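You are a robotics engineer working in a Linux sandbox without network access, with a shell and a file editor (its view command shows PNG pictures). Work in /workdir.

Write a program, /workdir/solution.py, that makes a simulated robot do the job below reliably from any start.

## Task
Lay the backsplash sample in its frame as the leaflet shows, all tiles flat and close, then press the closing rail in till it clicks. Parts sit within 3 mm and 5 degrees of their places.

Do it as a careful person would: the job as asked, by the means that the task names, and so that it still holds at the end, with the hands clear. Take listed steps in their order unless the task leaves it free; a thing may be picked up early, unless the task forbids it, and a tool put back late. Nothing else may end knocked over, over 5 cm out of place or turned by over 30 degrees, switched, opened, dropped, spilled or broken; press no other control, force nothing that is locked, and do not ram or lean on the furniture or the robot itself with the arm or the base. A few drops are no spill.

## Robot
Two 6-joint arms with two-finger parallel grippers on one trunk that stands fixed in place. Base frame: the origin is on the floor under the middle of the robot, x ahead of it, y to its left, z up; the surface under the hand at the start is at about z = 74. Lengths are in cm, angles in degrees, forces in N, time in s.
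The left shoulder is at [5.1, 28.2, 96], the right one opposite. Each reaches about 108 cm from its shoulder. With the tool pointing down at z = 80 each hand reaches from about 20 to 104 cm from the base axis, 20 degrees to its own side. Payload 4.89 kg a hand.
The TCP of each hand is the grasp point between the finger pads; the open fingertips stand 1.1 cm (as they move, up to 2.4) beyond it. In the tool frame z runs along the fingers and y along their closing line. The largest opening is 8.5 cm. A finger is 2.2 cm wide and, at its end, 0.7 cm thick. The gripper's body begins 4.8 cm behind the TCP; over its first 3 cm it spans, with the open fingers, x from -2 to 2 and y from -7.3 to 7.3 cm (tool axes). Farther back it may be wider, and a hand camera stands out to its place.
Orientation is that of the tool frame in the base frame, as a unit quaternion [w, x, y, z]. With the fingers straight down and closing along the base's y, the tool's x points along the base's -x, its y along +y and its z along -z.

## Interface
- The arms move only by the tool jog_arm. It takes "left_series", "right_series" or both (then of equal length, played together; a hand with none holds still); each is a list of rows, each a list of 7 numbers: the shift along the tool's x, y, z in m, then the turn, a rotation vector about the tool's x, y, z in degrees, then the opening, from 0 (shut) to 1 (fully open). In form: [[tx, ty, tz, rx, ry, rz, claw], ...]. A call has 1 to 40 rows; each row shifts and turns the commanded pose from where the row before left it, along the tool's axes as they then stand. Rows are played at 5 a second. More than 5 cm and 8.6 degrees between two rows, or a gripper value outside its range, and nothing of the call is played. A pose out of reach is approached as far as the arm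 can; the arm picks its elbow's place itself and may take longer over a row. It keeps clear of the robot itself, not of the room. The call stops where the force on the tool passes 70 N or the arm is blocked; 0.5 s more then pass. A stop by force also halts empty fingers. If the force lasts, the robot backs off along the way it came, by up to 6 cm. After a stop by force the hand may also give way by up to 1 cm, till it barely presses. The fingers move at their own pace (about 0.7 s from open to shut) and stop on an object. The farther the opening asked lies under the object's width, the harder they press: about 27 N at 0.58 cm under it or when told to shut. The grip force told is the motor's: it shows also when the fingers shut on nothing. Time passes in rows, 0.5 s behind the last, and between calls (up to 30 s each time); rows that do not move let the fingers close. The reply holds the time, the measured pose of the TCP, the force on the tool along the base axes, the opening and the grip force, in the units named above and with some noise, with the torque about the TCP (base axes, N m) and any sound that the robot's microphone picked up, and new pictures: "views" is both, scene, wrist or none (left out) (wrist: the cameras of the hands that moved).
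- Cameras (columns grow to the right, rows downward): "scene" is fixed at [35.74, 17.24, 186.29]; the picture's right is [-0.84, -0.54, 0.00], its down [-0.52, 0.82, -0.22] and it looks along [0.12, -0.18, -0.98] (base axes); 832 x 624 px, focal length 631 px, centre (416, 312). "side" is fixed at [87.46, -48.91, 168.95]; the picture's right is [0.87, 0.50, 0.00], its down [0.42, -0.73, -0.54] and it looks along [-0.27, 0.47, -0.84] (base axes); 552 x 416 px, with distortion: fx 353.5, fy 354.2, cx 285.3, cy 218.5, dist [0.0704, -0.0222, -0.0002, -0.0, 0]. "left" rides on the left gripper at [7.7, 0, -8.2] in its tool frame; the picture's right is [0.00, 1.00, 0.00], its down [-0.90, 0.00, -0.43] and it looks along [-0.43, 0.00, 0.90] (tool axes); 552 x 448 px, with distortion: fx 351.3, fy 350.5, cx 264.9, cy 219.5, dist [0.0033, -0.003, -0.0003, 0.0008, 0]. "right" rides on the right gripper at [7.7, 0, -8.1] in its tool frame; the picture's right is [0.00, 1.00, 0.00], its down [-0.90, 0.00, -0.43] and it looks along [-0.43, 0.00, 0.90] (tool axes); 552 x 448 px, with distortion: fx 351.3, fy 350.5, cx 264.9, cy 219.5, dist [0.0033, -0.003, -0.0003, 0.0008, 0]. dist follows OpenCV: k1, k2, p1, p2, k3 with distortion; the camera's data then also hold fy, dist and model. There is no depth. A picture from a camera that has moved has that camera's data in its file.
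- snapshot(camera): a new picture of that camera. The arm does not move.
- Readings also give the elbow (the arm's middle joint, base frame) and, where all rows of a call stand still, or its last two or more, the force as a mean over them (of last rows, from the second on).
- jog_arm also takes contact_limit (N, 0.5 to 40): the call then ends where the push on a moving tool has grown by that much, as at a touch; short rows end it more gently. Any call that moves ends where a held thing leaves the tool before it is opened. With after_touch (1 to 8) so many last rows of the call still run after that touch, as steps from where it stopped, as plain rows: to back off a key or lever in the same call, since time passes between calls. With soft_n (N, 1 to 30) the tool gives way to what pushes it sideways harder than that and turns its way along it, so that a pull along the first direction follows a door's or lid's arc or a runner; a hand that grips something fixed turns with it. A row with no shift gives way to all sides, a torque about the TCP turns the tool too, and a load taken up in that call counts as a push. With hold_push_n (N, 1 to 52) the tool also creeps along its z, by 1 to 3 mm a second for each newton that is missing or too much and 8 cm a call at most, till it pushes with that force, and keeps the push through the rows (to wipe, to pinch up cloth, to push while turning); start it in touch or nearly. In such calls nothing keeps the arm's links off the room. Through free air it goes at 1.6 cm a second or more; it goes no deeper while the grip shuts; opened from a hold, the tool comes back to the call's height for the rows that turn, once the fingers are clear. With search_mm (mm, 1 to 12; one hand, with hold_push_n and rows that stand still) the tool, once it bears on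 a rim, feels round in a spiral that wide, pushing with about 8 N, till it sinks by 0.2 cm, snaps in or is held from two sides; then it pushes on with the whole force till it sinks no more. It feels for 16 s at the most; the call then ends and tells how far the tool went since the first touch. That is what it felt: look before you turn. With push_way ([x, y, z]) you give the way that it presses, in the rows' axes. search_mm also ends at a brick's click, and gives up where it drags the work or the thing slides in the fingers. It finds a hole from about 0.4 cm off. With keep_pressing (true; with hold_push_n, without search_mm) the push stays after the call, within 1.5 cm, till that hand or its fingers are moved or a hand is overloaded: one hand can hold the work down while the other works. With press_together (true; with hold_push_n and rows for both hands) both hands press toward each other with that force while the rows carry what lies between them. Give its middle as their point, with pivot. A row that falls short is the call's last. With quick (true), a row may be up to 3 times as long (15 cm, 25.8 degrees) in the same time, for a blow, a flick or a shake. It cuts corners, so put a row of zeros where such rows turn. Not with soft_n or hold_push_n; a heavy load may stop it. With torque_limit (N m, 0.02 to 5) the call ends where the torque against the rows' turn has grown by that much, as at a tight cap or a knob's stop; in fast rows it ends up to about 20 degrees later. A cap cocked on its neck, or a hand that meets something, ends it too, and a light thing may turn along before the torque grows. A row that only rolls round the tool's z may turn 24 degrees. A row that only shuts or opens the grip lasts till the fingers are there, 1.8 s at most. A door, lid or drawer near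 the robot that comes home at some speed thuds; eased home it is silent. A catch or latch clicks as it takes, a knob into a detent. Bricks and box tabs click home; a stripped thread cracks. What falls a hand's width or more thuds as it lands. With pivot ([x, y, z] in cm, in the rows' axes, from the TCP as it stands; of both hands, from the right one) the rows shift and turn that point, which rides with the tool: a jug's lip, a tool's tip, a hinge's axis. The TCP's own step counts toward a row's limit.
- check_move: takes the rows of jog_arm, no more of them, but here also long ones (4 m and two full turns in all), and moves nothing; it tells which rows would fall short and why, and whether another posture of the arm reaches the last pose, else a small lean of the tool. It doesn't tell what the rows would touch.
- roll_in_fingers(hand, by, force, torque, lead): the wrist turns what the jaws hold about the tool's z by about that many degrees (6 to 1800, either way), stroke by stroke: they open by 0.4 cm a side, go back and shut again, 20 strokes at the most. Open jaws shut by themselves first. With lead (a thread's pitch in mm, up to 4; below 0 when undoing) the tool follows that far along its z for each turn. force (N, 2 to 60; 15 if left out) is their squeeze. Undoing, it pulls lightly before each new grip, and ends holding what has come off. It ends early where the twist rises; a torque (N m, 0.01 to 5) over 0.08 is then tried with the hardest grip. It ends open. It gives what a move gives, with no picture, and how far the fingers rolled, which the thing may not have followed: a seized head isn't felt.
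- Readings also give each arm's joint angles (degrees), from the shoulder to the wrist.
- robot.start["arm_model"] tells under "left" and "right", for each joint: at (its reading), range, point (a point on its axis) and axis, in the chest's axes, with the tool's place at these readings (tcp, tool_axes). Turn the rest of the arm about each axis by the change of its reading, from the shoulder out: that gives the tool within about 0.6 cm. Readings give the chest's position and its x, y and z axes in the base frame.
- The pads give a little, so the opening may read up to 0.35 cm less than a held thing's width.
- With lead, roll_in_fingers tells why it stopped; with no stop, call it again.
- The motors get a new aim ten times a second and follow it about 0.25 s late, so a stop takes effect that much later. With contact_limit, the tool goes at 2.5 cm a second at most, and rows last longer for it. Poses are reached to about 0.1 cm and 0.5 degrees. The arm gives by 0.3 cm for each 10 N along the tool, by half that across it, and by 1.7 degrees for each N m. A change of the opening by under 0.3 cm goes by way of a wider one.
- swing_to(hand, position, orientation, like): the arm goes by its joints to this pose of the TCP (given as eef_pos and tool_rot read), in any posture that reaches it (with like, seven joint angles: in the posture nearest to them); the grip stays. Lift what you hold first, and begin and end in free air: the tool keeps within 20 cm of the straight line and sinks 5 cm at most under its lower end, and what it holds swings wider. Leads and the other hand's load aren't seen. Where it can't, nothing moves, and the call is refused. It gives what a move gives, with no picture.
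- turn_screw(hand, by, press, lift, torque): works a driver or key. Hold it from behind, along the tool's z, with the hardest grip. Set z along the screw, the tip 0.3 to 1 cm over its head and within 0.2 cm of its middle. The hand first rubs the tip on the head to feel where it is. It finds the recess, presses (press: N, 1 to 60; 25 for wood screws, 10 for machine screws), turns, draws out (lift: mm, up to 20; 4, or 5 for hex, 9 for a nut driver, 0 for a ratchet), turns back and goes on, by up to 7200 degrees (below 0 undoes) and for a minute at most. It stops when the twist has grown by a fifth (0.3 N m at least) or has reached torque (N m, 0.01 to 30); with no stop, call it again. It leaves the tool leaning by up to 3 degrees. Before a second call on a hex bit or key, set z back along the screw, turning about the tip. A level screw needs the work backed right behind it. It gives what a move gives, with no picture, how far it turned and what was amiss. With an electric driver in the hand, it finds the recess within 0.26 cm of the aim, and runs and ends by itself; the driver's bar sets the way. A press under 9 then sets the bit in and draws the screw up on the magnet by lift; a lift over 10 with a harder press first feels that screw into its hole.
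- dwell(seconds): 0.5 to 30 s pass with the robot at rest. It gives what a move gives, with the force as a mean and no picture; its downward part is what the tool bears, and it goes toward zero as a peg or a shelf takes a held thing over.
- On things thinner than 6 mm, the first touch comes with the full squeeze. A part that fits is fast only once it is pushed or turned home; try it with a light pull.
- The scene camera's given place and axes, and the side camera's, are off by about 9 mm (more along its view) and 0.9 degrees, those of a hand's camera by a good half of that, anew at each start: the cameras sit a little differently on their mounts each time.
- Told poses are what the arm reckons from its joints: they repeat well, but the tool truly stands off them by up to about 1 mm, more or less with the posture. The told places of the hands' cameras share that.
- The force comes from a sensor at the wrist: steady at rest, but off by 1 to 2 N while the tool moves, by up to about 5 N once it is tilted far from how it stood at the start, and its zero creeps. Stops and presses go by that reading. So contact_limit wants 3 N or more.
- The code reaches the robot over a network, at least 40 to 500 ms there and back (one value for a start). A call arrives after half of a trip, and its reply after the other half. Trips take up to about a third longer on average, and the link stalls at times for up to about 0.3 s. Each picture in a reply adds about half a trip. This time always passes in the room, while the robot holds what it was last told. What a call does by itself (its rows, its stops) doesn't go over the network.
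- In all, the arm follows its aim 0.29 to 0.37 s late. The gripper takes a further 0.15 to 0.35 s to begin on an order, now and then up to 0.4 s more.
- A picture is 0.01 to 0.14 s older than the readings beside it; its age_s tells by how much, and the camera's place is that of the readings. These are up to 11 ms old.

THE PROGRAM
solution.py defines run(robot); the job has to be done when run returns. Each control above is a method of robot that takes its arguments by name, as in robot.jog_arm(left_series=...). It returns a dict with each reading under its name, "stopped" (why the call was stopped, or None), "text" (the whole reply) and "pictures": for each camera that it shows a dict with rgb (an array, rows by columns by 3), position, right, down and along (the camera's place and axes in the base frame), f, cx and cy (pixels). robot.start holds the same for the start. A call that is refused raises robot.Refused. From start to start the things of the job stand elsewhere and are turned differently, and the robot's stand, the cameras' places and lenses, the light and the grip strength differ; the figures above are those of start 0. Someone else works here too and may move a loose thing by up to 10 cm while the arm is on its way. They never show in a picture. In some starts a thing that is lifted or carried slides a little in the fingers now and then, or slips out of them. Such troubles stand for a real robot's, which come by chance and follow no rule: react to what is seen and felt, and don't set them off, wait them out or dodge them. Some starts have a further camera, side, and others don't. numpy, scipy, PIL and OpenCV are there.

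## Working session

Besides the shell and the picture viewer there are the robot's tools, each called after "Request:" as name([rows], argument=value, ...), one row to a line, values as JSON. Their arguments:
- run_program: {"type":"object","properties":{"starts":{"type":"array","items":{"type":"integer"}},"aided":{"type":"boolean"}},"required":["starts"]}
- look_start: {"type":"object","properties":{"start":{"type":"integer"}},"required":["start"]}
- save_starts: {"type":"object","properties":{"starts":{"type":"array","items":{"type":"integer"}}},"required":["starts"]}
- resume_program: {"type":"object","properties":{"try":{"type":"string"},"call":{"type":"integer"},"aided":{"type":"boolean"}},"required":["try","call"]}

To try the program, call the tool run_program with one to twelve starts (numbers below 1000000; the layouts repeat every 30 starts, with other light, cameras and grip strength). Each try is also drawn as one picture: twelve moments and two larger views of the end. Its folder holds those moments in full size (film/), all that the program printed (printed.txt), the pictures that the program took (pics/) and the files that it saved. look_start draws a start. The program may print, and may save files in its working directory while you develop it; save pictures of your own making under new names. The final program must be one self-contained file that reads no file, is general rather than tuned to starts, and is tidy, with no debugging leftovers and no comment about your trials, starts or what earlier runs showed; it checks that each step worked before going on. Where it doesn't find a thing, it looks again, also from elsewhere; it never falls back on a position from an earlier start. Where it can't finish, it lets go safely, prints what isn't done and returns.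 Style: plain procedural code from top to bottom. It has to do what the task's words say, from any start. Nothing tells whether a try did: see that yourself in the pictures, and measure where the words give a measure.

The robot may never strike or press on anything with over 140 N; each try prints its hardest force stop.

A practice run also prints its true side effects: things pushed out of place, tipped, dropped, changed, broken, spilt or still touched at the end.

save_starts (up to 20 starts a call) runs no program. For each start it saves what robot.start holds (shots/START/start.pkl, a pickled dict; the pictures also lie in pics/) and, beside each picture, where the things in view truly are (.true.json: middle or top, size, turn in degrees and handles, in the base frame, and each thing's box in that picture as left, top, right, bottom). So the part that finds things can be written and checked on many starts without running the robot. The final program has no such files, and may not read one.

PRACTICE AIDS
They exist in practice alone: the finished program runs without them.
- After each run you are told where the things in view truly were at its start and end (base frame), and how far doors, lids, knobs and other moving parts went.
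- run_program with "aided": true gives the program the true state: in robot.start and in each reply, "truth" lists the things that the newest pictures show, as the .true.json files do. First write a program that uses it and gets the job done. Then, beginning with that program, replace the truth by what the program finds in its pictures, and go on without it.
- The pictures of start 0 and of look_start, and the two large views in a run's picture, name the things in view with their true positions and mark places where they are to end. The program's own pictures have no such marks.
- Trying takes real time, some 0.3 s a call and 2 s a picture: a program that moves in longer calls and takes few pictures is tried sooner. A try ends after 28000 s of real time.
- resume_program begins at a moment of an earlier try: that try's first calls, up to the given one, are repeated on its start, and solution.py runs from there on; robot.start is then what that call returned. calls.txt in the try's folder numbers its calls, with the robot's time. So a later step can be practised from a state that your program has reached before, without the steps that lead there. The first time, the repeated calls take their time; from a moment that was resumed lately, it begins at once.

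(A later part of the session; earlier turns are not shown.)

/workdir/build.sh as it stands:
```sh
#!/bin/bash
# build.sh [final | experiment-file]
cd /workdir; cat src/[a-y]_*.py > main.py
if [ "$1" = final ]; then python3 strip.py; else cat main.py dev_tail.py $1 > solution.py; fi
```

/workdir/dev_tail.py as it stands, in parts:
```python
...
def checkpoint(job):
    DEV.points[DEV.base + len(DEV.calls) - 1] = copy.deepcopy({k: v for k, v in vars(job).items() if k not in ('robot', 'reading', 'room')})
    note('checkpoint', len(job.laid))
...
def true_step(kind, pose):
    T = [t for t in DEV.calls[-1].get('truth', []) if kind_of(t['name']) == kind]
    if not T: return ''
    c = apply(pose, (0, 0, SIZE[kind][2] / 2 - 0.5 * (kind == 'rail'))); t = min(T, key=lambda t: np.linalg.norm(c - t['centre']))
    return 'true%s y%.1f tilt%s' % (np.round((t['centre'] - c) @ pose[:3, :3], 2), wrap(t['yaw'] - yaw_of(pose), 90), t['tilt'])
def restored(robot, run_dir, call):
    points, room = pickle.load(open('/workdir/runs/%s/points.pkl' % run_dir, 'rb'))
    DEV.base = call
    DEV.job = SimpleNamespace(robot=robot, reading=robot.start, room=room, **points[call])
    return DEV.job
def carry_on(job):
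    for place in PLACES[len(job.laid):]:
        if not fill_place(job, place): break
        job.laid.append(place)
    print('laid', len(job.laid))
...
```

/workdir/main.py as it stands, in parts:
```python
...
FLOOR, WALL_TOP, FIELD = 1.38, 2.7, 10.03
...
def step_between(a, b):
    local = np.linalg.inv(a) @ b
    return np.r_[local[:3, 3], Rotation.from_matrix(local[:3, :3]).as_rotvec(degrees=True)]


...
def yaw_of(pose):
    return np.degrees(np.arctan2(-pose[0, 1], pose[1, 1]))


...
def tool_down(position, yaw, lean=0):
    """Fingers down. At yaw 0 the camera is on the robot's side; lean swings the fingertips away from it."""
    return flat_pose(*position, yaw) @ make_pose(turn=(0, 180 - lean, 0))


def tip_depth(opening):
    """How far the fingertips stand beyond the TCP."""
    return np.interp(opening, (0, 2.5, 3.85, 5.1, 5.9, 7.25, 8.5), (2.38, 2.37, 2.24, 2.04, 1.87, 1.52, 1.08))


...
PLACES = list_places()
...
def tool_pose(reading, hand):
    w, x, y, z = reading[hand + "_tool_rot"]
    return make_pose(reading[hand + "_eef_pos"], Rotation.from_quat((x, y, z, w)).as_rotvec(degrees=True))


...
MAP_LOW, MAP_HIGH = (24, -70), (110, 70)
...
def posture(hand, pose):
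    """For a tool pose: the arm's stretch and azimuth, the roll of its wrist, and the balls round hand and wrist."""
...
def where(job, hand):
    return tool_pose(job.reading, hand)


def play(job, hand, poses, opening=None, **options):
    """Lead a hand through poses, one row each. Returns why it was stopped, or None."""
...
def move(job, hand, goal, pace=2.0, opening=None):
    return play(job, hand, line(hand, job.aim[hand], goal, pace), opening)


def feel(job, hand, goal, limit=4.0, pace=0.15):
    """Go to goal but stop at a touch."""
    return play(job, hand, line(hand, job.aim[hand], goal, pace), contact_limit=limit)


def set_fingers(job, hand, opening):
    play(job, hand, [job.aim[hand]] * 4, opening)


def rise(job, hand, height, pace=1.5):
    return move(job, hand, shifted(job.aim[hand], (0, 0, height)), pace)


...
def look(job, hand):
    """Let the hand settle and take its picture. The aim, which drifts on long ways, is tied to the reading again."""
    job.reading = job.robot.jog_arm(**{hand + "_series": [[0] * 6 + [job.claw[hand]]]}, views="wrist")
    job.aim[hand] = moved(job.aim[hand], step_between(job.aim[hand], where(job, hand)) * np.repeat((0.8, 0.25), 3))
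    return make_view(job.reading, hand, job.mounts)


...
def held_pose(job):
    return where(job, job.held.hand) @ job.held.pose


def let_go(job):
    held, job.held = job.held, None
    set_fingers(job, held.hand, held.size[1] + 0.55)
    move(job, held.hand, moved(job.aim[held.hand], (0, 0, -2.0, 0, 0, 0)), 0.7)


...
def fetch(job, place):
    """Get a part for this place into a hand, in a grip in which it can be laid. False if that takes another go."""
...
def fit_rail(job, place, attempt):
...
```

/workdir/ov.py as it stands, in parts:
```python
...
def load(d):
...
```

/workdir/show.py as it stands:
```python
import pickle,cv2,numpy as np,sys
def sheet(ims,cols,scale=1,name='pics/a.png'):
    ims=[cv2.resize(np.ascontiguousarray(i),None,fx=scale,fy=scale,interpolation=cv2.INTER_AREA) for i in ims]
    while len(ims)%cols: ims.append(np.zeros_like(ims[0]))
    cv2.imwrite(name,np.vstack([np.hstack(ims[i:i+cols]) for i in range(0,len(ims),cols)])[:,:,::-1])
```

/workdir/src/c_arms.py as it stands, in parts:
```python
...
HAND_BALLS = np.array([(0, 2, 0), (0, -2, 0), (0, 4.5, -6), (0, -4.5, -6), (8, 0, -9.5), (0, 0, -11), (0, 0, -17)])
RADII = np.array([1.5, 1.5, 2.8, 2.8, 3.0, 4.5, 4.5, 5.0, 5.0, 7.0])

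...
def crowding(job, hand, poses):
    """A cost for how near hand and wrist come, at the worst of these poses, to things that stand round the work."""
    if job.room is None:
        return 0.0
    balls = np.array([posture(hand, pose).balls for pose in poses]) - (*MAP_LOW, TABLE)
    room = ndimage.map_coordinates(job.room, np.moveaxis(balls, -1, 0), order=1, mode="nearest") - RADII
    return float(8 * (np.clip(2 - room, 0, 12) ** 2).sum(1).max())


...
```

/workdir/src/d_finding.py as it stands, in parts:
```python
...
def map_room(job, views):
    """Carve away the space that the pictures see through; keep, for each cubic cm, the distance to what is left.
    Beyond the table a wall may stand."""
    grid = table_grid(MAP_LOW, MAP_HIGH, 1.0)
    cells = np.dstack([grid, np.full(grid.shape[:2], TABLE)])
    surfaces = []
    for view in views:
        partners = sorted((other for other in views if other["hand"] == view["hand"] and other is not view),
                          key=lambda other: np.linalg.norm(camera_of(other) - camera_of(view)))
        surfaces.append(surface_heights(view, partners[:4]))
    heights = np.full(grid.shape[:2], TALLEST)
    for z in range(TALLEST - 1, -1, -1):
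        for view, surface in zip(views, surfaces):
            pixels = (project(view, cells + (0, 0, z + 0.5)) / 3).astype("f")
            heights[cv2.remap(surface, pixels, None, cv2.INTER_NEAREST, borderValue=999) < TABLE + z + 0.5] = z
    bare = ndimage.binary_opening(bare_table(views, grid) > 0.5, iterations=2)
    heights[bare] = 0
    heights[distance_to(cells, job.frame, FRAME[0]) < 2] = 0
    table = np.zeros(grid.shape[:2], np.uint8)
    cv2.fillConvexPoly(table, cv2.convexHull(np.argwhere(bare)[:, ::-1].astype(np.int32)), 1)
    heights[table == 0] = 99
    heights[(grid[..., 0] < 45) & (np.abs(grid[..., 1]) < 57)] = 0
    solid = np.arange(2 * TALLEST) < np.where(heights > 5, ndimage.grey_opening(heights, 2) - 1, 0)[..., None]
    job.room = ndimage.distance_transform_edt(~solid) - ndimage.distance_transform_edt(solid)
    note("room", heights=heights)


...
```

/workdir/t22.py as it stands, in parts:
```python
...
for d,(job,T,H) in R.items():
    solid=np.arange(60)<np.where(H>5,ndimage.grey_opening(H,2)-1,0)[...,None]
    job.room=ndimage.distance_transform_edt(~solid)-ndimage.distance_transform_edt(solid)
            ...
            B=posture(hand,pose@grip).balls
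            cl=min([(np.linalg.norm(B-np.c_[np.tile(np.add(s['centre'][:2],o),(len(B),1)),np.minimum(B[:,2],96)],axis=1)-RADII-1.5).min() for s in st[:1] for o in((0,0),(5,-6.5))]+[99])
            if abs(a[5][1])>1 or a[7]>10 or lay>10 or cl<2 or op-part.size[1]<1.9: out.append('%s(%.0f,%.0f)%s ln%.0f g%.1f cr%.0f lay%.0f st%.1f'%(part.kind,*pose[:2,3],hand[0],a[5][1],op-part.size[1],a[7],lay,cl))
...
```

```bash
cd /workdir && cat > t23.py <<'E'
from t19 import *
R=pickle.load(open('rooms.pkl','rb'))
np.set_printoptions(linewidth=250)
for d in ('014_start2','014_start27'):
    job,T,H=R[d]; s=[t for t in T if 'stile' in t['name']]; print([(t['name'],t['centre'],t['size'],t['foot_top_z']) for t in s])
    x,y=np.round(np.array(s[0]['centre'][:2])-MAP_LOW).astype(int)
    print('y from',y+5+MAP_LOW[1],'x from',x+8+MAP_LOW[0]); print(H[x-3:x+9,y-12:y+6][::-1,::-1])
E
python3 t23.py; python3 - <<'E'
import sys; sys.path.insert(0,'/workdir')
from ov import *
calls,notes,T,view=load('013_start10')
for i,c in enumerate(calls):
    if c['stopped'] and 'changed by' not in c['stopped']:
        p=tool_pose(c,'right'); print(i,c['stopped'][:100],c['right_eef_pos'],posture('right',p).balls[-3:]); break
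print([(t['centre'],t['size'],t['yaw']) for t in T if 'stile' in t['name']])
E
```

```text
[('drilled stile', [63.6, -42.5, 85.4], [3.8, 21.2, 1.9], [74.8, 96.0])]
y from -37 x from 72
[[ 0  0  0  0  1  1  1  1  1  1  1  1  1  0  0  7  3  0]
 [ 0  0  0  3  3  3  4  4  4  6  6  6  7 14 14 14  0  0]
 [ 0  0  0  5  5  4  5  6  5  4  9 20 20 20 20  6  0  0]
 [ 0  0  0  7  7  5  8  8  8  9 16 25 25 25 20  6  0  0]
 [ 0  0  0  8  8  8 11 10 12 13 19 28 18 25  7  4  0  0]
 [ 0  0  0 12 12 16 12 15 16 17 24 16 14 10  7  4  0  0]
 [ 0  0  0 15 18 18 18 20 20 24 17 10  5  8  5  3  0  0]
 [ 0  0  0 16 22 22 24 24 24 18 13  8 10  6  5  3  0  0]
 [ 0  0  0 16 24 28 28 27 22 16 11  9  8  6  5  4  1  0]
 [ 0  0  0 12 25 25 26 27 23 18 11  9  7  7  5  3  1  0]
 [ 0  0  0  4 21 23 23 23 19  9  4  4  4  3  5  4  1  0]
 [ 0  0  0  4  3  3  5 14  9  5  5  5  5  7  5  4  3  0]]
[('drilled stile', [53.6, -52.5, 85.4], [3.8, 21.2, 1.9], [74.8, 96.0])]
y from -47 x from 62
[[ 0  0  0  0  0  0  0  0  0  0  0  0  0  0  0  0  0  0]
 [ 0  0  0  5  5  5  4  4  4  4  7 10  9  7  5  3  1  0]
 [ 0  0  0  5  6  5  4  4  4  4 13 11 10 11  6  3  1  0]
 [ 0  0  0  6  5  4  5  5  4 20 22 27 25 23 22 19 17 14]
 [ 0  0  0  6  5  5  5  4  4  3 16 17 15 11  6  4  2  0]
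 [ 0  0  0  5  5  5  4  6  6  5  5  6  5  7  6  4  1  0]
 [ 0  0  0  5 10  7  5  4  5  5  4  5  7  6  5  3  1  0]
 [ 0  0  0 21 19 11 11 14 17 15  9  9  5  5  6  4  1  0]
 [ 0  0  0 26 26 25 25 23 21 18 15 12  7  7  6  4  1  0]
 [ 0  0  0 27 24 27 25 23 21 19 16 14 11  9  6  4  2  0]
 [ 0  0  0  7 25 21 21 19 17 16 16 14 12  9  7  5  2  0]
 [ 0  0  0 11 12 11 18 17 18 15 13 12 10  8  6  4  2  0]]
255 stopped in row 5 (right hand): the arm was blocked (forearm on something outside); the commanded pos [67.76, -31.44, 79.77] [[ 67.23 -31.52 103.96]
 [ 57.24 -31.04 103.74]
 [ 56.63 -43.73 103.74]]
[([58.6, -42.5, 85.4], [3.8, 21.2, 1.9], -90.0)]
```

```bash
cd /workdir && sed -i 's/np.where(heights > 5, ndimage.grey_opening(heights, 2) - 1, 0)\[..., None\]/np.where(heights > 5, heights, 0)[..., None]/' src/d_finding.py && sed -i 's/5.0, 5.0, 7.0\])/5.0, 5.0, 7.7])/; s/return float(8 \* (np.clip/return float(12 * (np.clip/' src/c_arms.py && sed -i 's/ndimage.grey_opening(H,2)-1/H/; s/-RADII-1.5/-RADII-1/' t22.py && ./build.sh && python3 t22.py
```

```text
start12 1s stone(60,15)l ln0 g2.0 cr0 lay31 st62.1 | stone(70,25)l ln0 g2.0 cr0 lay11 st72.5 | black(68,-31)r ln12 g2.0 cr0 lay0 st5.6 | rail(77,-35)r ln-12 g2.0 cr0 lay0 st5.6
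start13 1s amber(67,-40)r ln0 g2.0 cr23 lay0 st1.3 | square(72,-43)r ln-12 g2.0 cr1 lay0 st1.4 | rail(83,-38)r ln0 g2.0 cr40 lay0 st2.1
start17 1s stone(67,26)l ln0 g2.0 cr0 lay33 st65.5 | stone(54,-0)r ln0 g2.0 cr0 lay35 st27.4 | slate(82,-40)r ln24 g2.0 cr14 lay0 st1.5 | black(73,-29)r ln-12 g2.0 cr0 lay0 st3.7 | square(98,-35)r ln-12 g2.0 cr0 lay0 st4.2
start19 1s square(70,-38)r ln-24 g2.0 cr0 lay0 st2.5
start2 1s amber(61,-35)r ln0 g2.0 cr92 lay0 st0.7 | square(76,-38)r ln36 g2.0 cr0 lay0 st2.8
start26 1s pearl(41,-44)r ln-12 g2.0 cr8 lay0 st6.5 | square(64,-35)l ln-12 g2.0 cr0 lay0 st7.9 | rail(74,-32)r ln0 g2.0 cr14 lay0 st3.9
start27 1s amber(53,-41)r ln0 g2.0 cr18 lay0 st3.2 | pearl(66,-44)r ln36 g2.0 cr4 lay0 st2.8
start37 1s slate(64,-34)r ln12 g2.0 cr0 lay0 st4.2 | copper(40,-43)r ln-12 g2.0 cr1 lay0 st17.2 | pearl(65,-44)r ln0 g2.0 cr44 lay0 st0.5 | stone(53,41)l ln-12 g2.0 cr2 lay0 st83.6 | stone(76,40)l ln0 g2.0 cr10 lay0 st85.6 | rail(76,-34)r ln0 g2.0 cr21 lay0 st3.2
start41 1s square(83,-32)r ln-12 g2.0 cr0 lay0 st7.9 | stone(83,35)l ln0 g2.0 cr12 lay0 st73.4 | rail(70,-24)r ln0 g2.0 cr19 lay0 st2.7
start5 1s slate(73,-33)l ln-24 g2.0 cr0 lay0 st5.9 | stone(57,52)l ln-12 g2.0 cr0 lay0 st81.2
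start54 1s slate(64,-36)r ln-12 g2.0 cr0 lay0 st2.5 | stone(66,42)l ln0 g2.0 cr34 lay0 st86.2 | rail(79,-29)r ln0 g2.0 cr25 lay0 st7.9
start8 1s stone(74,22)l ln0 g2.0 cr0 lay34 st63.0 | stone(61,23)l ln0 g2.0 cr0 lay25 st58.7 | pearl(69,-33)r ln-24 g2.0 cr9 lay0 st2.3 | square(71,-42)r ln24 g2.0 cr87 lay0 st0.3
```

```bash
cd /workdir
./build.sh; python3 -c "import solution"
```

```text
(no output)
```

Request:
run_program(starts=[17,27], aided=true)

```text
start 17: the program ran to its end; ended at 856 s after 353 calls; force stops 0; side effects: bs rail is still touched; picture: runs/015_start17/film.png
truly, at the start (base frame, cm): sample frame middle [76.8, 2.4, 75.3], turned -90.0 degrees; stone tile middle [53.6, -0.3, 74.6], turned -95.0 degrees; stone tile middle [66.9, 25.9, 74.6], turned -155.0 degrees; black strip middle [78.0, -19.7, 74.6], turned -136.0 degrees; amber strip middle [56.6, -11.3, 74.6], turned 87.0 degrees; slate strip middle [81.7, -40.2, 74.6], turned -117.0 degrees; black strip middle [73.3, -29.0, 74.6], turned 179.0 degrees; copper strip middle [43.9, -36.4, 74.6], turned -95.0 degrees; pearl strip middle [68.5, -21.7, 74.6], turned 73.0 degrees; square stone tile middle [81.4, 22.2, 74.6], turned 119.0 degrees; stone tile middle [48.7, 15.4, 74.6], turned 112.0 degrees; square stone tile middle [98.1, -34.6, 74.6], turned -19.0 degrees; stone tile middle [82.0, 44.3, 74.6], turned 20.0 degrees; stone tile middle [90.9, 32.1, 74.6], turned 14.0 degrees; closing rail middle [87.6, -27.8, 75.9], turned -90.0 degrees; drilled stile middle [68.6, -47.5, 85.4], turned -90.0 degrees
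truly, at the end (base frame, cm): sample frame middle [76.8, 2.4, 75.3], turned -90.0 degrees; stone tile middle [84.4, -2.5, 76.0], turned 90.0 degrees; stone tile middle [84.4, 7.5, 76.0], turned 90.0 degrees; black strip middle [81.1, 5.9, 76.0], turned 90.0 degrees; amber strip middle [81.1, -4.1, 76.0], turned 90.0 degrees; slate strip middle [79.4, 8.9, 76.0], turned 90.0 degrees; black strip middle [79.5, -1.1, 76.0], turned -90.0 degrees; copper strip middle [77.8, 5.9, 76.0], turned -90.0 degrees; pearl strip middle [77.8, -4.2, 76.0], turned 90.0 degrees; square stone tile middle [74.5, 9.9, 76.0], turned 0.0 degrees; stone tile middle [74.5, 2.4, 76.0], turned 90.0 degrees; square stone tile middle [74.4, -5.1, 76.0], turned 90.0 degrees; stone tile middle [69.4, -2.6, 76.0], turned 90.0 degrees; stone tile middle [69.5, 7.4, 76.0], turned -90.0 degrees; closing rail middle [65.4, 2.3, 76.8], turned 90.0 degrees; leaflet middle [102.0, -1.1, 87.3], turned -89.0 degrees
All tiles are laid and the rail is in.

start 27: the program ran to its end; ended at 822 s after 359 calls; force stops 0; side effects: bs rail is still touched; picture: runs/015_start27/film.png
truly, at the start (base frame, cm): sample frame middle [59.5, -3.0, 75.3], turned -91.0 degrees; stone tile middle [37.3, 5.4, 74.6], turned -59.0 degrees; stone tile middle [43.6, 33.9, 74.6], turned 51.0 degrees; black strip middle [48.4, -29.2, 74.6], turned -69.0 degrees; amber strip middle [53.3, -40.9, 74.6], turned -5.0 degrees; slate strip middle [42.1, -41.3, 74.6], turned 30.0 degrees; black strip middle [66.0, -28.2, 74.6], turned -85.0 degrees; copper strip middle [58.3, -30.4, 74.6], turned -82.0 degrees; pearl strip middle [65.7, -43.7, 74.6], turned 124.0 degrees; square stone tile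 middle [34.5, 15.3, 74.6], turned 84.0 degrees; stone tile middle [52.8, 18.6, 74.6], turned 53.0 degrees; square stone tile middle [38.5, -30.8, 74.6], turned 109.0 degrees; stone tile middle [60.3, 39.3, 74.6], turned 89.0 degrees; stone tile middle [74.1, 30.9, 74.6], turned -174.0 degrees; closing rail middle [72.6, -32.8, 75.9], turned -90.0 degrees; drilled stile middle [53.6, -52.5, 85.4], turned -90.0 degrees
truly, at the end (base frame, cm): sample frame middle [59.5, -2.9, 75.3], turned -91.0 degrees; stone tile middle [67.0, -8.0, 76.0], turned 89.0 degrees; stone tile middle [52.3, 2.3, 76.0], turned -91.0 degrees; black strip middle [62.1, -6.6, 76.0], turned 89.0 degrees; amber strip middle [63.6, -9.6, 76.0], turned 89.0 degrees; slate strip middle [62.3, 3.5, 76.0], turned -91.0 degrees; black strip middle [63.9, 0.5, 76.0], turned -91.0 degrees; copper strip middle [60.6, 0.6, 76.0], turned -91.0 degrees; pearl strip middle [60.4, -9.5, 76.0], turned 89.0 degrees; square stone tile middle [57.3, 4.7, 76.0], turned -1.0 degrees; stone tile middle [67.2, 1.9, 76.0], turned -91.0 degrees; square stone tile middle [57.0, -10.3, 76.0], turned 179.0 degrees; stone tile middle [52.0, -7.7, 76.0], turned 89.0 degrees; stone tile middle [57.2, -2.8, 76.0], turned 89.0 degrees; closing rail middle [48.1, -2.8, 76.7], turned -91.0 degrees; leaflet middle [87.4, -6.6, 87.3], turned -92.0 degrees
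All tiles are laid and the rail is in.
```

```bash
cd /workdir; for s in 17 27; do echo == $s; grep -v "checkpoint\| frame \|gripped" runs/015_start$s/notes.txt | sed 's/ sup \([0-9.]*\) .*/ sup \1/' | cut -c1-150 | awk '{$2=""; print}' | grep -v " held \| refit \| grip " ; done
```

```text
== 17
#32  found [75.5 2.5] -92.0
#40  calibrated right [0.04 1.33 2.14] [ 0.36 0.75 0.52 0.44 0.28 -0.71] 0.89
#49  calibrated left [-0.02 0.04 0.12] [ 0.33 0.56 -0.87 -0.03 -0.12 -0.41] 0.87
#49  room
#49  parts slate(82,-40)1.14 pearl(68,-22)1.11 black(73,-29)1.08 stone(67,26)1.02 black(78,-20)0.97 stone(54,-0)0.96 stone(49,16)0.96 amber(57,-11
#60  nudged -0.01 True [0.3, -1.0, -0.8]
#61  landed [-0.04 -1.76 0.03] True [-0.2, -0.3, 1.2]
#67  pushed [ 0. 0. 0.02 -0.23 -0.12 0.02] False [-0.6, 0.1, 0.4]
#71  check stone [ 0.04 0.05 -0.39] true[ 0.1 -0. 0.02] y-0.3 tilt0 sup 1.00
#82  nudged -0.14 True [-0.1, -1.0, -1.1]
#84  landed [-0.18 -1.78 0.03] True [-0.5, -0.6, 1.4]
#89  pushed [-0.04 -0. 0.03 -0.23 0.11 0.07] False [-1.0, -0.4, 0.6]
#93  check stone [-0.06 0.07 -0.36] true[-0.03 -0.03 0.02] y-0.3 tilt0 sup 1.00
#105  nudged -0.0 True [0.0, -0.8, -0.8]
#106  landed [ 0.02 -1.78 0.02] True [0.1, -0.4, 1.1]
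#111  pushed [-0.01 -0.02 0.07 0.11 0.23 -0.02] False [-1.4, 0.4, -0.7]
#115  check black [-0.06 0.04 0.06] true[0.11 0.05 0.02] y-0.1 tilt0 sup 0.98
#126  nudged -0.01 True [0.1, 1.5, -0.3]
#127  landed [ 0.01 -1.76 0.03] True [-0.2, 0.1, 0.7]
#134  pushed [-0.02 -0.06 -0.04 -0.23 -0.12 -0.24] False [-0.7, 0.1, -0.1]
#138  check amber [ 0. 0.06 -0.15] true[0.15 0.08 0.02] y-0.1 tilt0 sup 1.00
#149  nudged -0.01 True [0.1, -0.5, -0.9]
#150  landed [ 0.02 -1.79 0.02] True [0.2, 0.3, 0.8]
#155  pushed [-0.03 -0.03 -0.01 0.34 0. 0.23] False [-0.5, 0.3, -0.3]
#159  check slate [ 0.06 0.06 -0.39] true[ 0.07 -0. 0.02] y-0.2 tilt0 sup 0.93
#170  nudged 0.03 True [0.2, 1.2, -0.4]
#171  landed [-0.06 -1.76 0.02] True [-0.1, 0.9, 0.2]
#177  pushed [ 0.02 -0.02 -0.07 0.46 -0.11 -0.02] False [-0.1, 0.2, -0.4]
#181  check black [ 0.03 0.02 -0.36] true[ 0.03 -0.05 0.02] y-0.1 tilt0 sup 0.94
#192  nudged 0.01 True [-0.3, -0.6, -0.7]
#193  landed [-0. -1.75 0.04] True [0.7, 0.4, 0.5]
#200  pushed [ 0.02 0.05 -0.07 0.23 -0.11 -0.07] False [-2.5, 1.5, -0.8]
#204  check copper [0. 0.1 0.34] true[0.08 0.06 0.02] y-0.1 tilt0 sup 0.94
#215  nudged 0.1 True [0.4, 1.5, -0.1]
#216  landed [-0.09 -1.82 0. ] True [0.5, 0.3, 0.9]
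#222  pushed [-0.02 -0.08 -0.03 0.11 -0.11 -0.12] False [-0.4, 0.4, -0.3]
#226  check pearl [-0. -0.05 -0.01] true[ 0.13 -0.07 0.02] y-0.1 tilt0 sup 1.00
#238  nudged 0.02 True [0.0, -1.2, -0.3]
#239  landed [ 0.03 -1.81 0.03] True [-0.1, -0.3, 0.8]
#244  pushed [-0.06 0.03 -0.07 -0.11 -0.23 0.09] False [-0.6, -0.2, -0.3]
#248  check square [ 0.06 0.05 -0.4 ] true[0.15 0. 0.02] y-0.3 tilt0 sup 1.00
#259  nudged 0.02 True [0.1, -1.2, -0.9]
#260  landed [ 0.02 -1.79 0.08] True [0.3, -0.3, 0.7]
#266  pushed [-0.02 0.01 -0.05 -0.11 -0.23 0.03] False [0.0, -0.2, -0.3]
#270  check stone [-0.02 0.05 0.19] true[ 0.14 -0. 0.02] y-0.3 tilt0 sup 0.96
#277  travel right [72.74 -5.92 81.44] 32 81.15
#282  nudged -0.2 True [-0.4, -1.4, -0.9]
#284  landed [-0.18 -1.8 0.03] True [-0.1, -0.2, 0.4]
#290  pushed [ 0.01 0.03 -0.03 0.46 0.12 -0.09] False [-1.0, 0.3, -0.2]
#294  check square [-0.07 -0.05 0.03] true[-0.03 -0.1 0.02] y-0.2 tilt0 sup 0.71
#306  nudged 0.04 True [0.3, -0.8, -1.1]
#307  landed [ 0.04 -1.74 0.07] True [0.2, -0.9, 0.1]
#313  pushed [-0.07 0.03 -0.06 -0.23 0.11 0.04] False [-2.2, -0.6, 0.2]
#317  check stone [0.05 0.1 0.01] true[0.18 0.04 0.02] y-0.3 tilt0 sup 0.91
#328  nudged -0.12 True [0.4, -1.6, -1.1]
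#330  landed [-0.15 -1.78 0.03] True [0.0, -0.4, 0.2]
#335  pushed [ 0. 0.06 0.01 0.11 -0.11 -0.23] False [-1.1, -0.4, 0.8]
#339  check stone [-0.06 -0.02 0.08] true[-0.05 -0.14 0.02] y-0.4 tilt0 sup 0.89
#352  rail landed [ 0. -0.02 0.98 -0.16 -0.41 0.2 ] stopped in row 16 (right hand): the force on the tool changed by as much as was asked; the
== 27
#32  found [60. -3.5] -92.0
#40  calibrated right [-0.62 -0.48 0.62] [ 0.49 -0.21 -0.51 0.11 0.12 -0.93] 0.85
#49  calibrated left [0.09 0.03 0.02] [-0.33 -0.06 -0.9 0.43 0.59 -0.05] 0.89
#49  room
#49  parts pearl(66,-44)1.08 black(66,-28)1.03 square(38,-31)1.01 stone(53,18)1.01 black(48,-29)0.99 stone(74,31)0.97 copper(58,-30)0.97 stone(44,3
#60  nudged 0.03 True [0.0, -1.2, -1.2]
#61  landed [ 0.03 -1.76 0.01] True [-0.2, 0.3, 0.5]
#68  pushed [-0.03 -0. -0.01 -0.23 -0.23 0.14] False [-1.7, 0.3, 0.3]
#72  check stone [ 0.04 0.02 -0.06] true[ 0.01 -0.02 0.02] y0.4 tilt0 sup 1.00
#83  nudged -0.22 True [-0.6, -0.9, -0.8]
#85  landed [-0.26 -1.74 0.01] True [-0.8, -0.1, 0.2]
#90  pushed [ 0.01 0.07 -0. -0.11 0.23 0.03] False [-1.3, -0.7, 0.4]
#94  check stone [-0.09 -0.01 -0.08] true[-0.16 0.06 0.02] y-0.6 tilt0 sup 1.00
#106  nudged 0.13 True [1.0, -0.6, -0.8]
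#107  landed [ 0.13 -1.82 0.04] True [1.1, 0.6, 0.4]
#113  pushed [ 0.02 -0.02 -0.06 0. 0. 0.2 ] False [-0.4, 0.7, 0.3]
#117  check black [-0.05 0.19 -0.27] true[0.06 0.05 0.02] y-0.4 tilt0 sup 0.51
#120  pushed [ 0.03 0.04 -0.04 0. 0. 0.17] False [1.2, 0.3, 0.1]
#124  check black [-0.05 0.19 -0.2 ] true[0.05 0.07 0.02] y-0.5 tilt0 sup 0.51
#135  nudged -0.08 True [1.3, 1.9, 0.0]
#136  landed [ 0.08 -1.8 0.03] True [0.6, 0.3, 0.3]
#141  pushed [ 0.01 0.01 -0.05 -0.12 -0.23 -0.26] False [0.6, 0.6, 0.9]
#145  check amber [-0.09 0.08 -0.79] true[ 0.09 -0. 0.02] y0.5 tilt0 sup 0.97
#156  nudged -0.03 True [0.7, -1.1, -0.8]
#157  landed [-0.06 -1.8 0.05] True [0.7, -0.1, -0.2]
#162  pushed [ 0.01 -0. -0.06 -0. -0.11 0.07] False [0.8, 0.9, -0.2]
#166  check slate [0.04 0.04 0.3 ] true[0.1 0.02 0.02] y-0.5 tilt0 sup 0.93
#177  nudged 0.15 True [1.0, 1.9, -0.4]
#178  landed [-0.15 -1.8 0.05] True [0.5, -0.1, 0.7]
#183  pushed [-0. -0.03 -0.01 -0. -0. -0.05] False [-0.5, 0.0, 0.9]
#187  check black [-0. 0.1 -1.27] true[ 0.12 -0.01 0.02] y0.4 tilt0 sup 0.83
#198  nudged 0.05 True [0.7, -0.8, -0.6]
#199  landed [ 0.08 -1.81 0.02] True [0.9, -0.2, 0.4]
#204  pushed [ 0.03 0.03 -0.01 0. 0. 0.24] False [-0.8, -0.1, 0.4]
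#208  check copper [-0.03 0.06 0.46] true[0.04 0.03 0.02] y-0.5 tilt0 sup 0.83
#219  nudged -0.01 True [1.0, -0.3, 0.4]
#220  landed [-0.02 -1.76 0.05] True [0.6, -0.8, 2.0]
#225  pushed [-0.02 -0.07 0.02 -0.11 0.12 0.15] False [0.3, 0.3, 0.3]
#229  check pearl [-0.01 -0.03 -0.13] true[ 0.07 -0.14 0.02] y-0.6 tilt0 sup 1.00
#241  nudged -0.01 True [-0.6, -1.0, -0.3]
#242  landed [-0.01 -1.8 0.02] True [-0.5, 0.0, 0.9]
#248  pushed [ 0.01 0.04 -0.1 0.11 -0. 0.33] False [-0.4, 0.2, 0.3]
#252  check square [ 0.04 -0.01 -0.33] true[-0. -0.06 0.02] y-0.6 tilt0 sup 1.00
#263  nudged 0.04 True [0.0, -0.4, -0.4]
#264  landed [ 0.03 -1.87 -0. ] True [-0.6, 0.8, 0.4]
#270  pushed [-0.04 0. -0.02 0. 0. 0.16] False [-1.2, 0.6, 0.6]
#274  check stone [-0.01 0.06 0. ] true[-0.08 0.05 0.02] y-0.7 tilt0 sup 0.96
#286  nudged -0.06 True [0.9, -1.1, -0.3]
#288  landed [-0.09 -1.79 0.04] True [0.4, 0.4, 0.8]
#295  pushed [-0.05 0.04 -0.06 0.11 -0.23 -0.12] False [-0.1, 0.6, -0.3]
#299  check square [-0.14 0.04 0.48] true[-0.02 0.06 0.02] y0.5 tilt0 sup 1.00
#311  nudged 0.28 True [-0.2, -1.0, -0.9]
#312  nudged 0.27 True [-0.5, -0.2, -0.8]
#313  landed [ 0.27 -1.78 0.04] True [0.2, 0.4, 0.3]
#318  pushed [ 0.02 -0.01 -0.02 0. 0. 0.21] False [-0.9, -0.2, 0.4]
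#322  check stone [ 0.03 -0.03 -0.59] true[ 0.04 -0.11 0.02] y-0.7 tilt0 sup 0.96
#333  nudged -0.13 True [-0.4, -0.8, -1.0]
#335  landed [-0.18 -1.84 0.05] True [-0.1, -0.1, -1.3]
#341  pushed [ 0.01 0.01 0.03 0.23 -0. -0.12] False [-1.7, 0.1, 1.0]
#345  check stone [-0.06 0.01 0.3 ] true[-0.12 -0.08 0.02] y0.4 tilt0 sup 0.91
#358  rail landed [ 0.07 -0. 0.9 0. -0.16 -0.26] stopped in row 17 (right hand): the force on the tool changed by as much as was asked; the
```

```bash
cd /workdir && for s in 17 27; do echo == $s; grep " held \| refit " runs/015_start$s/notes.txt | sed 's/ sup \([0-9.]*\) .*/ sup \1/' | cut -c1-120 | awk '{$2=""; print}'; grep " frame " runs/015_start$s/notes.txt | sed 's/ sup \([0-9.]*\) .*/ \1/' | awk '{$1="";$2="";$3=""; printf "%s;", $0}' | tr -s ' '; echo; done
```

```text
== 17
#51  refit stone [-0.04 0.07 0. 0.82] 1.0 true[-0.1 -0.12 0. ] y0.2 tilt0 sup 1.00
#57  held stone true[ 0.05 -0.06 -0. ] y-0.3 tilt0
#73  refit stone [-0.02 -0.06 0. 0.72] 0.91 true[ 0.08 -0.08 0. ] y0.3 tilt0 sup 0.97
#79  held stone true[-0.02 0.07 0.04] y0.2 tilt0
#96  refit black [ 0.11 0.06 0. -0.61] 0.57 true[-0.08 -0.03 0. ] y-0.4 tilt0 sup 0.75
#102  held black true[-0.07 0.06 0.04] y-0.4 tilt0
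#117  refit amber [0. 0.08 0. 0.23] 0.74 true[-0.06 0.06 0. ] y-0.2 tilt0 sup 0.78
#123  held amber true[-0.07 0.01 0.01] y-0.1 tilt0
#140  refit slate [0.05 0.03 0. 0.11] 1.0 true[-0.03 0.04 0. ] y-0.1 tilt0 sup 1.00
#146  held slate true[-0.01 0.07 0.04] y-0.2 tilt0
#161  refit black [0.17 0.1 0. 2.08] 0.67 true[-0.12 -0.09 0. ] y-0.1 tilt0 sup 0.68
#167  held black true[-0.1 0.03 0.03] y0.2 tilt0
#183  refit copper [ 0.19 -0.06 0. -2.31] 0.67 true[-0.03 -0.03 0. ] y0.3 tilt0 sup 0.97
#189  held copper true[-0.01 -0.02 0.01] y0.1 tilt0
#206  refit pearl [ 0.11 0.01 0. -1.52] 1.0 true[-0.06 0. 0. ] y-0.5 tilt0 sup 1.00
#212  held pearl true[-0.09 -0.01 0. ] y0.0 tilt0
#229  refit square [-0.07 0.05 0. 2.44] 1.0 true[-0.05 -0.05 0. ] y-0.4 tilt0 sup 1.00
#235  held square true[-0.01 -0.02 0.04] y-0.2 tilt1
#250  refit stone [0.16 0.05 0. 0.5 ] 0.55 true[-0.08 -0.13 0. ] y0.5 tilt0 sup 0.84
#256  held stone true[-0.05 -0. -0.05] y-0.2 tilt0
#273  refit square [-0.06 -0.07 0. -0.88] 0.52 true[-0.05 -0.08 0. ] y-0.1 tilt0 sup 0.73
#279  held square true[-0.13 0.01 -0.02] y0.0 tilt0
#297  refit stone [-0.07 -0.01 0. -0.99] 1.0 true[-0.06 -0.11 0. ] y-0.0 tilt0 sup 1.00
#303  held stone true[ 0.06 -0.06 -0.05] y0.5 tilt0
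#319  refit stone [ 0.01 -0.07 0. -0.98] 1.0 true[-0.08 -0.12 0. ] y-0.0 tilt0 sup 1.00
#325  held stone true[-0.02 0.03 0. ] y-0.2 tilt0
#344  refit rail [-0.02 -0.08 0.08 -0.13] 0.84 true[-0.03 -0.02 -0.03] y0.1 tilt0 sup 0.85
#350  held rail true[0.03 0.01 0.03] y0.4 tilt0
 [0.01 0.04 0.11] 0.87 0.95; [ 0.01 0.01 -0.03] 0.93 0.94; [ 0. -0.06 -0.27] 0.76 0.81; [-0.05 0.03 0.19] 0.83 0.86; [ 0.12 -0.03 -0.05] 0.73 0.75; [-0.11 -0. -0.06] 0.88 0.89; [ 0.04 -0.05 0.07] 0.73 0.77; [-0.06 -0. -0.09] 0.85 0.87; [ 0.08 -0.01 -0.01] 0.79 0.80; [-0.03 0.06 0.03] 0.86 0.91; [-0.01 -0.06 0.06] 0.71 0.85; [-0.03 0.08 -0.07] 0.88 0.93; [ 0.12 -0.01 0.02] 0.77 0.85; [-0.09 -0.04 -0.02] 0.83 0.90; [ 0.05 -0.08 -0.03] 0.66 0.67; [-0.09 0.09 -0.03] 0.85 0.92; [0.06 0.02 0.02] 0.86 0.88; [-0.1 0.07 0.16] 0.75 0.79; [ 0.08 -0.04 0. ] 0.67 0.75; [-0.05 0.01 0.04] 0.9 0.91; [ 0.05 -0.09 -0.16] 0.7 0.72; [0.02 0.07 0.07] 0.88 0.91; [-0. 0.03 -0.06] 0.74 0.79; [-0.05 -0.03 0.12] 0.92 0.95; [ 0.04 -0.02 -0.05] 0.77 0.85; [-0.01 0.04 0.13] 0.8 0.88; [ 0.06 -0. -0.23] 0.68 0.68;
== 27
#51  refit stone [0.06 0.21 0. 1.69] 0.73 true[-0.1 0.01 0. ] y0.3 tilt0 sup 0.91
#57  held stone true[-0.09 -0.01 -0.01] y0.5 tilt0
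#74  refit stone [ 0.16 0.03 0. -1.85] 1.0 true[-0.05 -0.04 0. ] y-0.1 tilt0 sup 1.00
#80  held stone true[-0.02 0.03 0.02] y0.3 tilt0
#97  refit black [ 0.31 0.08 0. -1.3 ] 0.55 true[-0.11 -0.1 0. ] y0.3 tilt0 sup 0.55
#103  held black true[-0.05 -0.05 -0.04] y-0.5 tilt0
#126  refit amber [-0.11 0. 0. -2.15] 0.53 true[-0.07 -0.17 0. ] y0.2 tilt0 sup 0.61
#132  held amber true[-0.08 0.05 -0.04] y-0.2 tilt0
#147  refit slate [ 0.14 -0.03 0. -2.49] 1.0 true[-0.08 -0.07 0. ] y-0.5 tilt0 sup 1.00
#153  held slate true[ 0.1 -0.06 -0.01] y-0.5 tilt0
#168  refit black [ 0.29 -0.07 0. -0.51] 0.6 true[-0.14 -0.09 0. ] y0.5 tilt0 sup 0.78
#174  held black true[-0.15 0.05 -0.01] y-0.4 tilt0
#189  refit copper [0.31 0.12 0. 1.45] 0.6 true[-0.15 -0.08 0. ] y0.5 tilt0 sup 0.97
#195  held copper true[-0.08 -0.06 0. ] y0.5 tilt0
#210  refit pearl [0.08 0.03 0. 0.74] 1.0 true[-0.01 -0.01 0. ] y0.3 tilt0 sup 1.00
#216  held pearl true[-0. -0. 0.01] y0.5 tilt0
#232  refit square [ 0.09 0.03 0. -0.4 ] 1.0 true[-0.09 0.02 0. ] y0.4 tilt0 sup 1.00
#238  held square true[-0.07 -0.05 0. ] y0.5 tilt0
#254  refit stone [-0.1 -0.07 0. -0.08] 1.0 true[-0.06 -0.01 0. ] y0.1 tilt0 sup 1.00
#260  held stone true[ 0.03 0.02 -0.03] y0.5 tilt0
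#277  refit square [ 0.01 0.03 0. -2.22] 1.0 true[-0.03 -0.08 0. ] y0.2 tilt0 sup 1.00
#283  held square true[-0.01 0.01 -0. ] y0.5 tilt0
#302  refit stone [ 0.13 0.22 0. -0.07] 0.91 true[-0.11 -0.01 0. ] y0.1 tilt0 sup 0.97
#308  held stone true[-0.05 -0.01 -0.03] y0.5 tilt0
#324  refit stone [ 0.09 -0.12 0. 2.51] 1.0 true[-0.03 0.07 0. ] y-0.5 tilt0 sup 1.00
#330  held stone true[-0.02 0.03 -0.02] y0.1 tilt0
#350  refit rail [-0.01 0.15 -0. -0.07] 0.89 true[ 0.06 -0.05 0.05] y0.1 tilt0 sup 0.89
#356  held rail true[0.15 0.03 0.12] y0.5 tilt0
 [ 0.02 -0.01 0.01] 0.87 0.97; [-0.03 0.02 -0.04] 0.96 0.98; [ 0.07 0. -0.07] 0.63 0.70; [-0.08 -0.04 0.04] 0.96 0.97; [-0.04 0.07 0.01] 0.72 0.84; [-0.04 -0.06 -0.15] 0.97 0.98; [ 0.01 -0.02 0.01] 0.96 0.98; [-0.01 -0. 0.25] 0.66 0.68; [-0.01 0.05 -0.23] 0.91 0.92; [ 0.06 -0.01 0.11] 0.77 0.78; [-0.04 -0.01 -0.07] 0.94 0.94; [ 0.04 -0. 0.07] 0.76 0.82; [-0.03 -0.02 0.05] 0.89 0.93; [ 0.06 0.08 -0.11] 0.75 0.84; [-0.07 -0.05 -0.05] 0.94 0.94; [ 0.06 -0.08 0.07] 0.57 0.80; [-0.06 0.11 0.01] 0.88 0.93; [ 0.12 -0.08 -0.06] 0.8 0.93; [0.01 0.07 0.09] 0.9 0.91; [-0.11 -0.04 -0.03] 1.0 1.00; [0.1 0.01 0.11] 0.91 0.95; [-0.11 -0.03 -0.05] 0.77 0.78; [-0.03 0.03 -0.14] 0.87 0.90; [-0.09 -0.02 0.01] 0.7 0.70; [0.21 0.07 0.2 ] 0.97 0.98; [-0.04 -0.03 -0.07] 0.81 0.91; [0.03 0.04 0.01] 0.82 0.91; [-0.08 -0. 0.17] 1.0 0.75;
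```

```bash
cd /workdir
grep checkpoint runs/015_start17/notes.txt | tr '\n' ';'; echo; grep checkpoint runs/015_start27/notes.txt | tr '\n' ';'; sed -n '1,3p;338,341p' runs/015_start17/calls.txt
cat > x1.py <<'E'

def said(job, what):
    r = job.reading; h = job.hand
    print(what, r[h + '_eef_pos'], r[h + '_wrist_force'], r[h + '_wrist_torque'], r[h + '_width'], [l[:330] for l in r['text'].split('\n') if not l.startswith(('t:', 'left', 'right', 'chest'))])
def experiment(robot):
    job = restored(robot, '015_start17', 339)
    place = PLACES[-1]
    fetch(job, place)
    fit_rail(job, place, 0)
    hand = job.hand
    rel = lambda: step_between(job.frame @ place.pose, held_pose(job))
    print('landed', rel())
    play(job, hand, [job.aim[hand]] * 2, hold_push_n=12, search_mm=4); said(job, 'search'); print(rel())
    look(job, hand); print(true_step('rail', job.frame @ place.pose))
    let_go(job); rise(job, hand, 1.0); look(job, hand); print('let go', true_step('rail', job.frame @ place.pose))
    yaw = yaw_of(job.aim[hand]) - yaw_of(job.frame)
    top = lambda u, z: job.frame @ tool_down((u, -11.5, FLOOR + 1.5 + z + tip_depth(0)), yaw)
    move(job, hand, top(0, 2), opening=0); set_fingers(job, hand, 0)
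    feel(job, hand, top(0, -0.5), 5, 0.2); said(job, 'touch'); print(step_between(top(0, 0), where(job, hand)))
    for f in (10, 20, 30, 40, 50):
        play(job, hand, [job.aim[hand]] * 6, hold_push_n=f); said(job, 'press %d' % f); print(step_between(top(0, 0), where(job, hand)))
        if 'click' in job.reading['text']: break
    move(job, hand, top(0, 6)); look(job, hand); print(true_step('rail', job.frame @ place.pose))
E
./build.sh x1.py
```

```text
#49 t103 checkpoint 0;#71 t182 checkpoint 1;#93 t236 checkpoint 2;#115 t289 checkpoint 3;#138 t339 checkpoint 4;#159 t393 checkpoint 5;#181 t442 checkpoint 6;#204 t494 checkpoint 7;#226 t543 checkpoint 8;#248 t595 checkpoint 9;#270 t644 checkpoint 10;#294 t707 checkpoint 11;#317 t761 checkpoint 12;#339 t814 checkpoint 13;
#49 t98 checkpoint 0;#72 t180 checkpoint 1;#94 t232 checkpoint 2;#124 t295 checkpoint 3;#145 t342 checkpoint 4;#166 t390 checkpoint 5;#187 t437 checkpoint 6;#208 t483 checkpoint 7;#229 t533 checkpoint 8;#252 t583 checkpoint 9;#274 t630 checkpoint 10;#299 t684 checkpoint 11;#322 t735 checkpoint 12;#345 t788 checkpoint 13;1 1.5 s jog_arm
2 3.1 s jog_arm
3 5.7 s jog_arm
338 813.0 s jog_arm
339 814.1 s jog_arm
340 818.5 s jog_arm
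341 823.3 s jog_arm
```

Request:
resume_program(try="015_start17", call=339, aided=true)

```text
start 17: the program ran to its end; ended at 890 s after 30 calls; force stops 0; side effects: none; picture: runs/016_start17/film.png
truly, at the start (base frame, cm): sample frame middle [76.8, 2.4, 75.3], turned -90.0 degrees; stone tile middle [53.6, -0.3, 74.6], turned -95.0 degrees; stone tile middle [66.9, 25.9, 74.6], turned -155.0 degrees; black strip middle [78.0, -19.7, 74.6], turned -136.0 degrees; amber strip middle [56.6, -11.3, 74.6], turned 87.0 degrees; slate strip middle [81.7, -40.2, 74.6], turned -117.0 degrees; black strip middle [73.3, -29.0, 74.6], turned 179.0 degrees; copper strip middle [43.9, -36.4, 74.6], turned -95.0 degrees; pearl strip middle [68.5, -21.7, 74.6], turned 73.0 degrees; square stone tile middle [81.4, 22.2, 74.6], turned 119.0 degrees; stone tile middle [48.7, 15.4, 74.6], turned 112.0 degrees; square stone tile middle [98.1, -34.6, 74.6], turned -19.0 degrees; stone tile middle [82.0, 44.3, 74.6], turned 20.0 degrees; stone tile middle [90.9, 32.1, 74.6], turned 14.0 degrees; closing rail middle [87.6, -27.8, 75.9], turned -90.0 degrees; drilled stile middle [68.6, -47.5, 85.4], turned -90.0 degrees
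truly, at the end (base frame, cm): sample frame middle [76.8, 2.4, 75.3], turned -90.0 degrees; stone tile middle [84.4, -2.5, 76.0], turned 90.0 degrees; stone tile middle [84.4, 7.5, 76.0], turned 90.0 degrees; black strip middle [81.1, 5.9, 76.0], turned 90.0 degrees; amber strip middle [81.1, -4.1, 76.0], turned 90.0 degrees; slate strip middle [79.4, 8.9, 76.0], turned 90.0 degrees; black strip middle [79.5, -1.1, 76.0], turned -90.0 degrees; copper strip middle [77.8, 5.9, 76.0], turned -90.0 degrees; pearl strip middle [77.8, -4.1, 76.0], turned 90.0 degrees; square stone tile middle [74.5, 9.9, 76.0], turned 0.0 degrees; stone tile middle [74.5, 2.5, 76.0], turned 90.0 degrees; square stone tile middle [74.4, -5.1, 76.0], turned 90.0 degrees; stone tile middle [69.5, -2.6, 76.0], turned 90.0 degrees; stone tile middle [69.5, 7.4, 76.0], turned -90.0 degrees; closing rail middle [65.3, 2.3, 75.8], turned 90.0 degrees; leaflet middle [102.1, -1.0, 87.3], turned -89.0 degrees
landed [-0.04  0.06  1.37 -0.16  0.    0.13]
search [65.23, 7.15, 78.96] [-0.6, 0.5, 0.6] [0.04, -0.06, -0.01] 2.81 ['the right tool went since the first touch: [-0.22, 0.02, -0.8]', 'stopped in row 2 (right hand): it sank and bears again, or is held from two sides; the commanded pose is now the measured one']
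[-0.01 -0.12  0.58  0.81 -0.33 -0.03]
true[ 0.04 -0.1   0.67] y-0.2 tilt1
let go true[ 0.04 -0.1   0.27] y-0.2 tilt0
touch [65.42, 2.34, 79.41] [0.2, 0.4, 0.3] [-0.03, -0.01, -0.03] 0.0 ['heard: snap', "stopped in row 13 (right hand): the force on the tool changed by as much as was asked; the commanded pose now lies on the row's line, as far along as the tool got"]
[ 0.    0.02 -0.15  0.08 -0.08  0.08]
press 10 [65.42, 2.34, 79.4] [-2.5, -1.8, 10.1] [0.02, 0.07, -0.03] 0.0 []
[ 0.    0.02 -0.14  0.08 -0.08  0.08]
press 20 [65.42, 2.34, 79.4] [-5.0, -3.3, 18.4] [0.0, 0.08, -0.03] 0.0 []
[ 0.    0.02 -0.14  0.   -0.16  0.08]
press 30 [65.42, 2.35, 79.4] [-8.2, -5.1, 31.0] [-0.08, 0.19, -0.03] 0.0 []
[ 0.01  0.02 -0.14  0.   -0.16  0.08]
press 40 [65.42, 2.35, 79.39] [-11.2, -7.1, 41.5] [-0.1, 0.21, -0.03] 0.0 []
[ 0.01  0.02 -0.13 -0.08 -0.08  0.  ]
press 50 [65.43, 2.35, 79.39] [-13.5, -8.2, 49.4] [-0.15, 0.25, -0.03] 0.0 []
[ 0.01  0.03 -0.13 -0.08 -0.08  0.  ]
true[ 0.04 -0.1   0.17] y-0.2 tilt0
```

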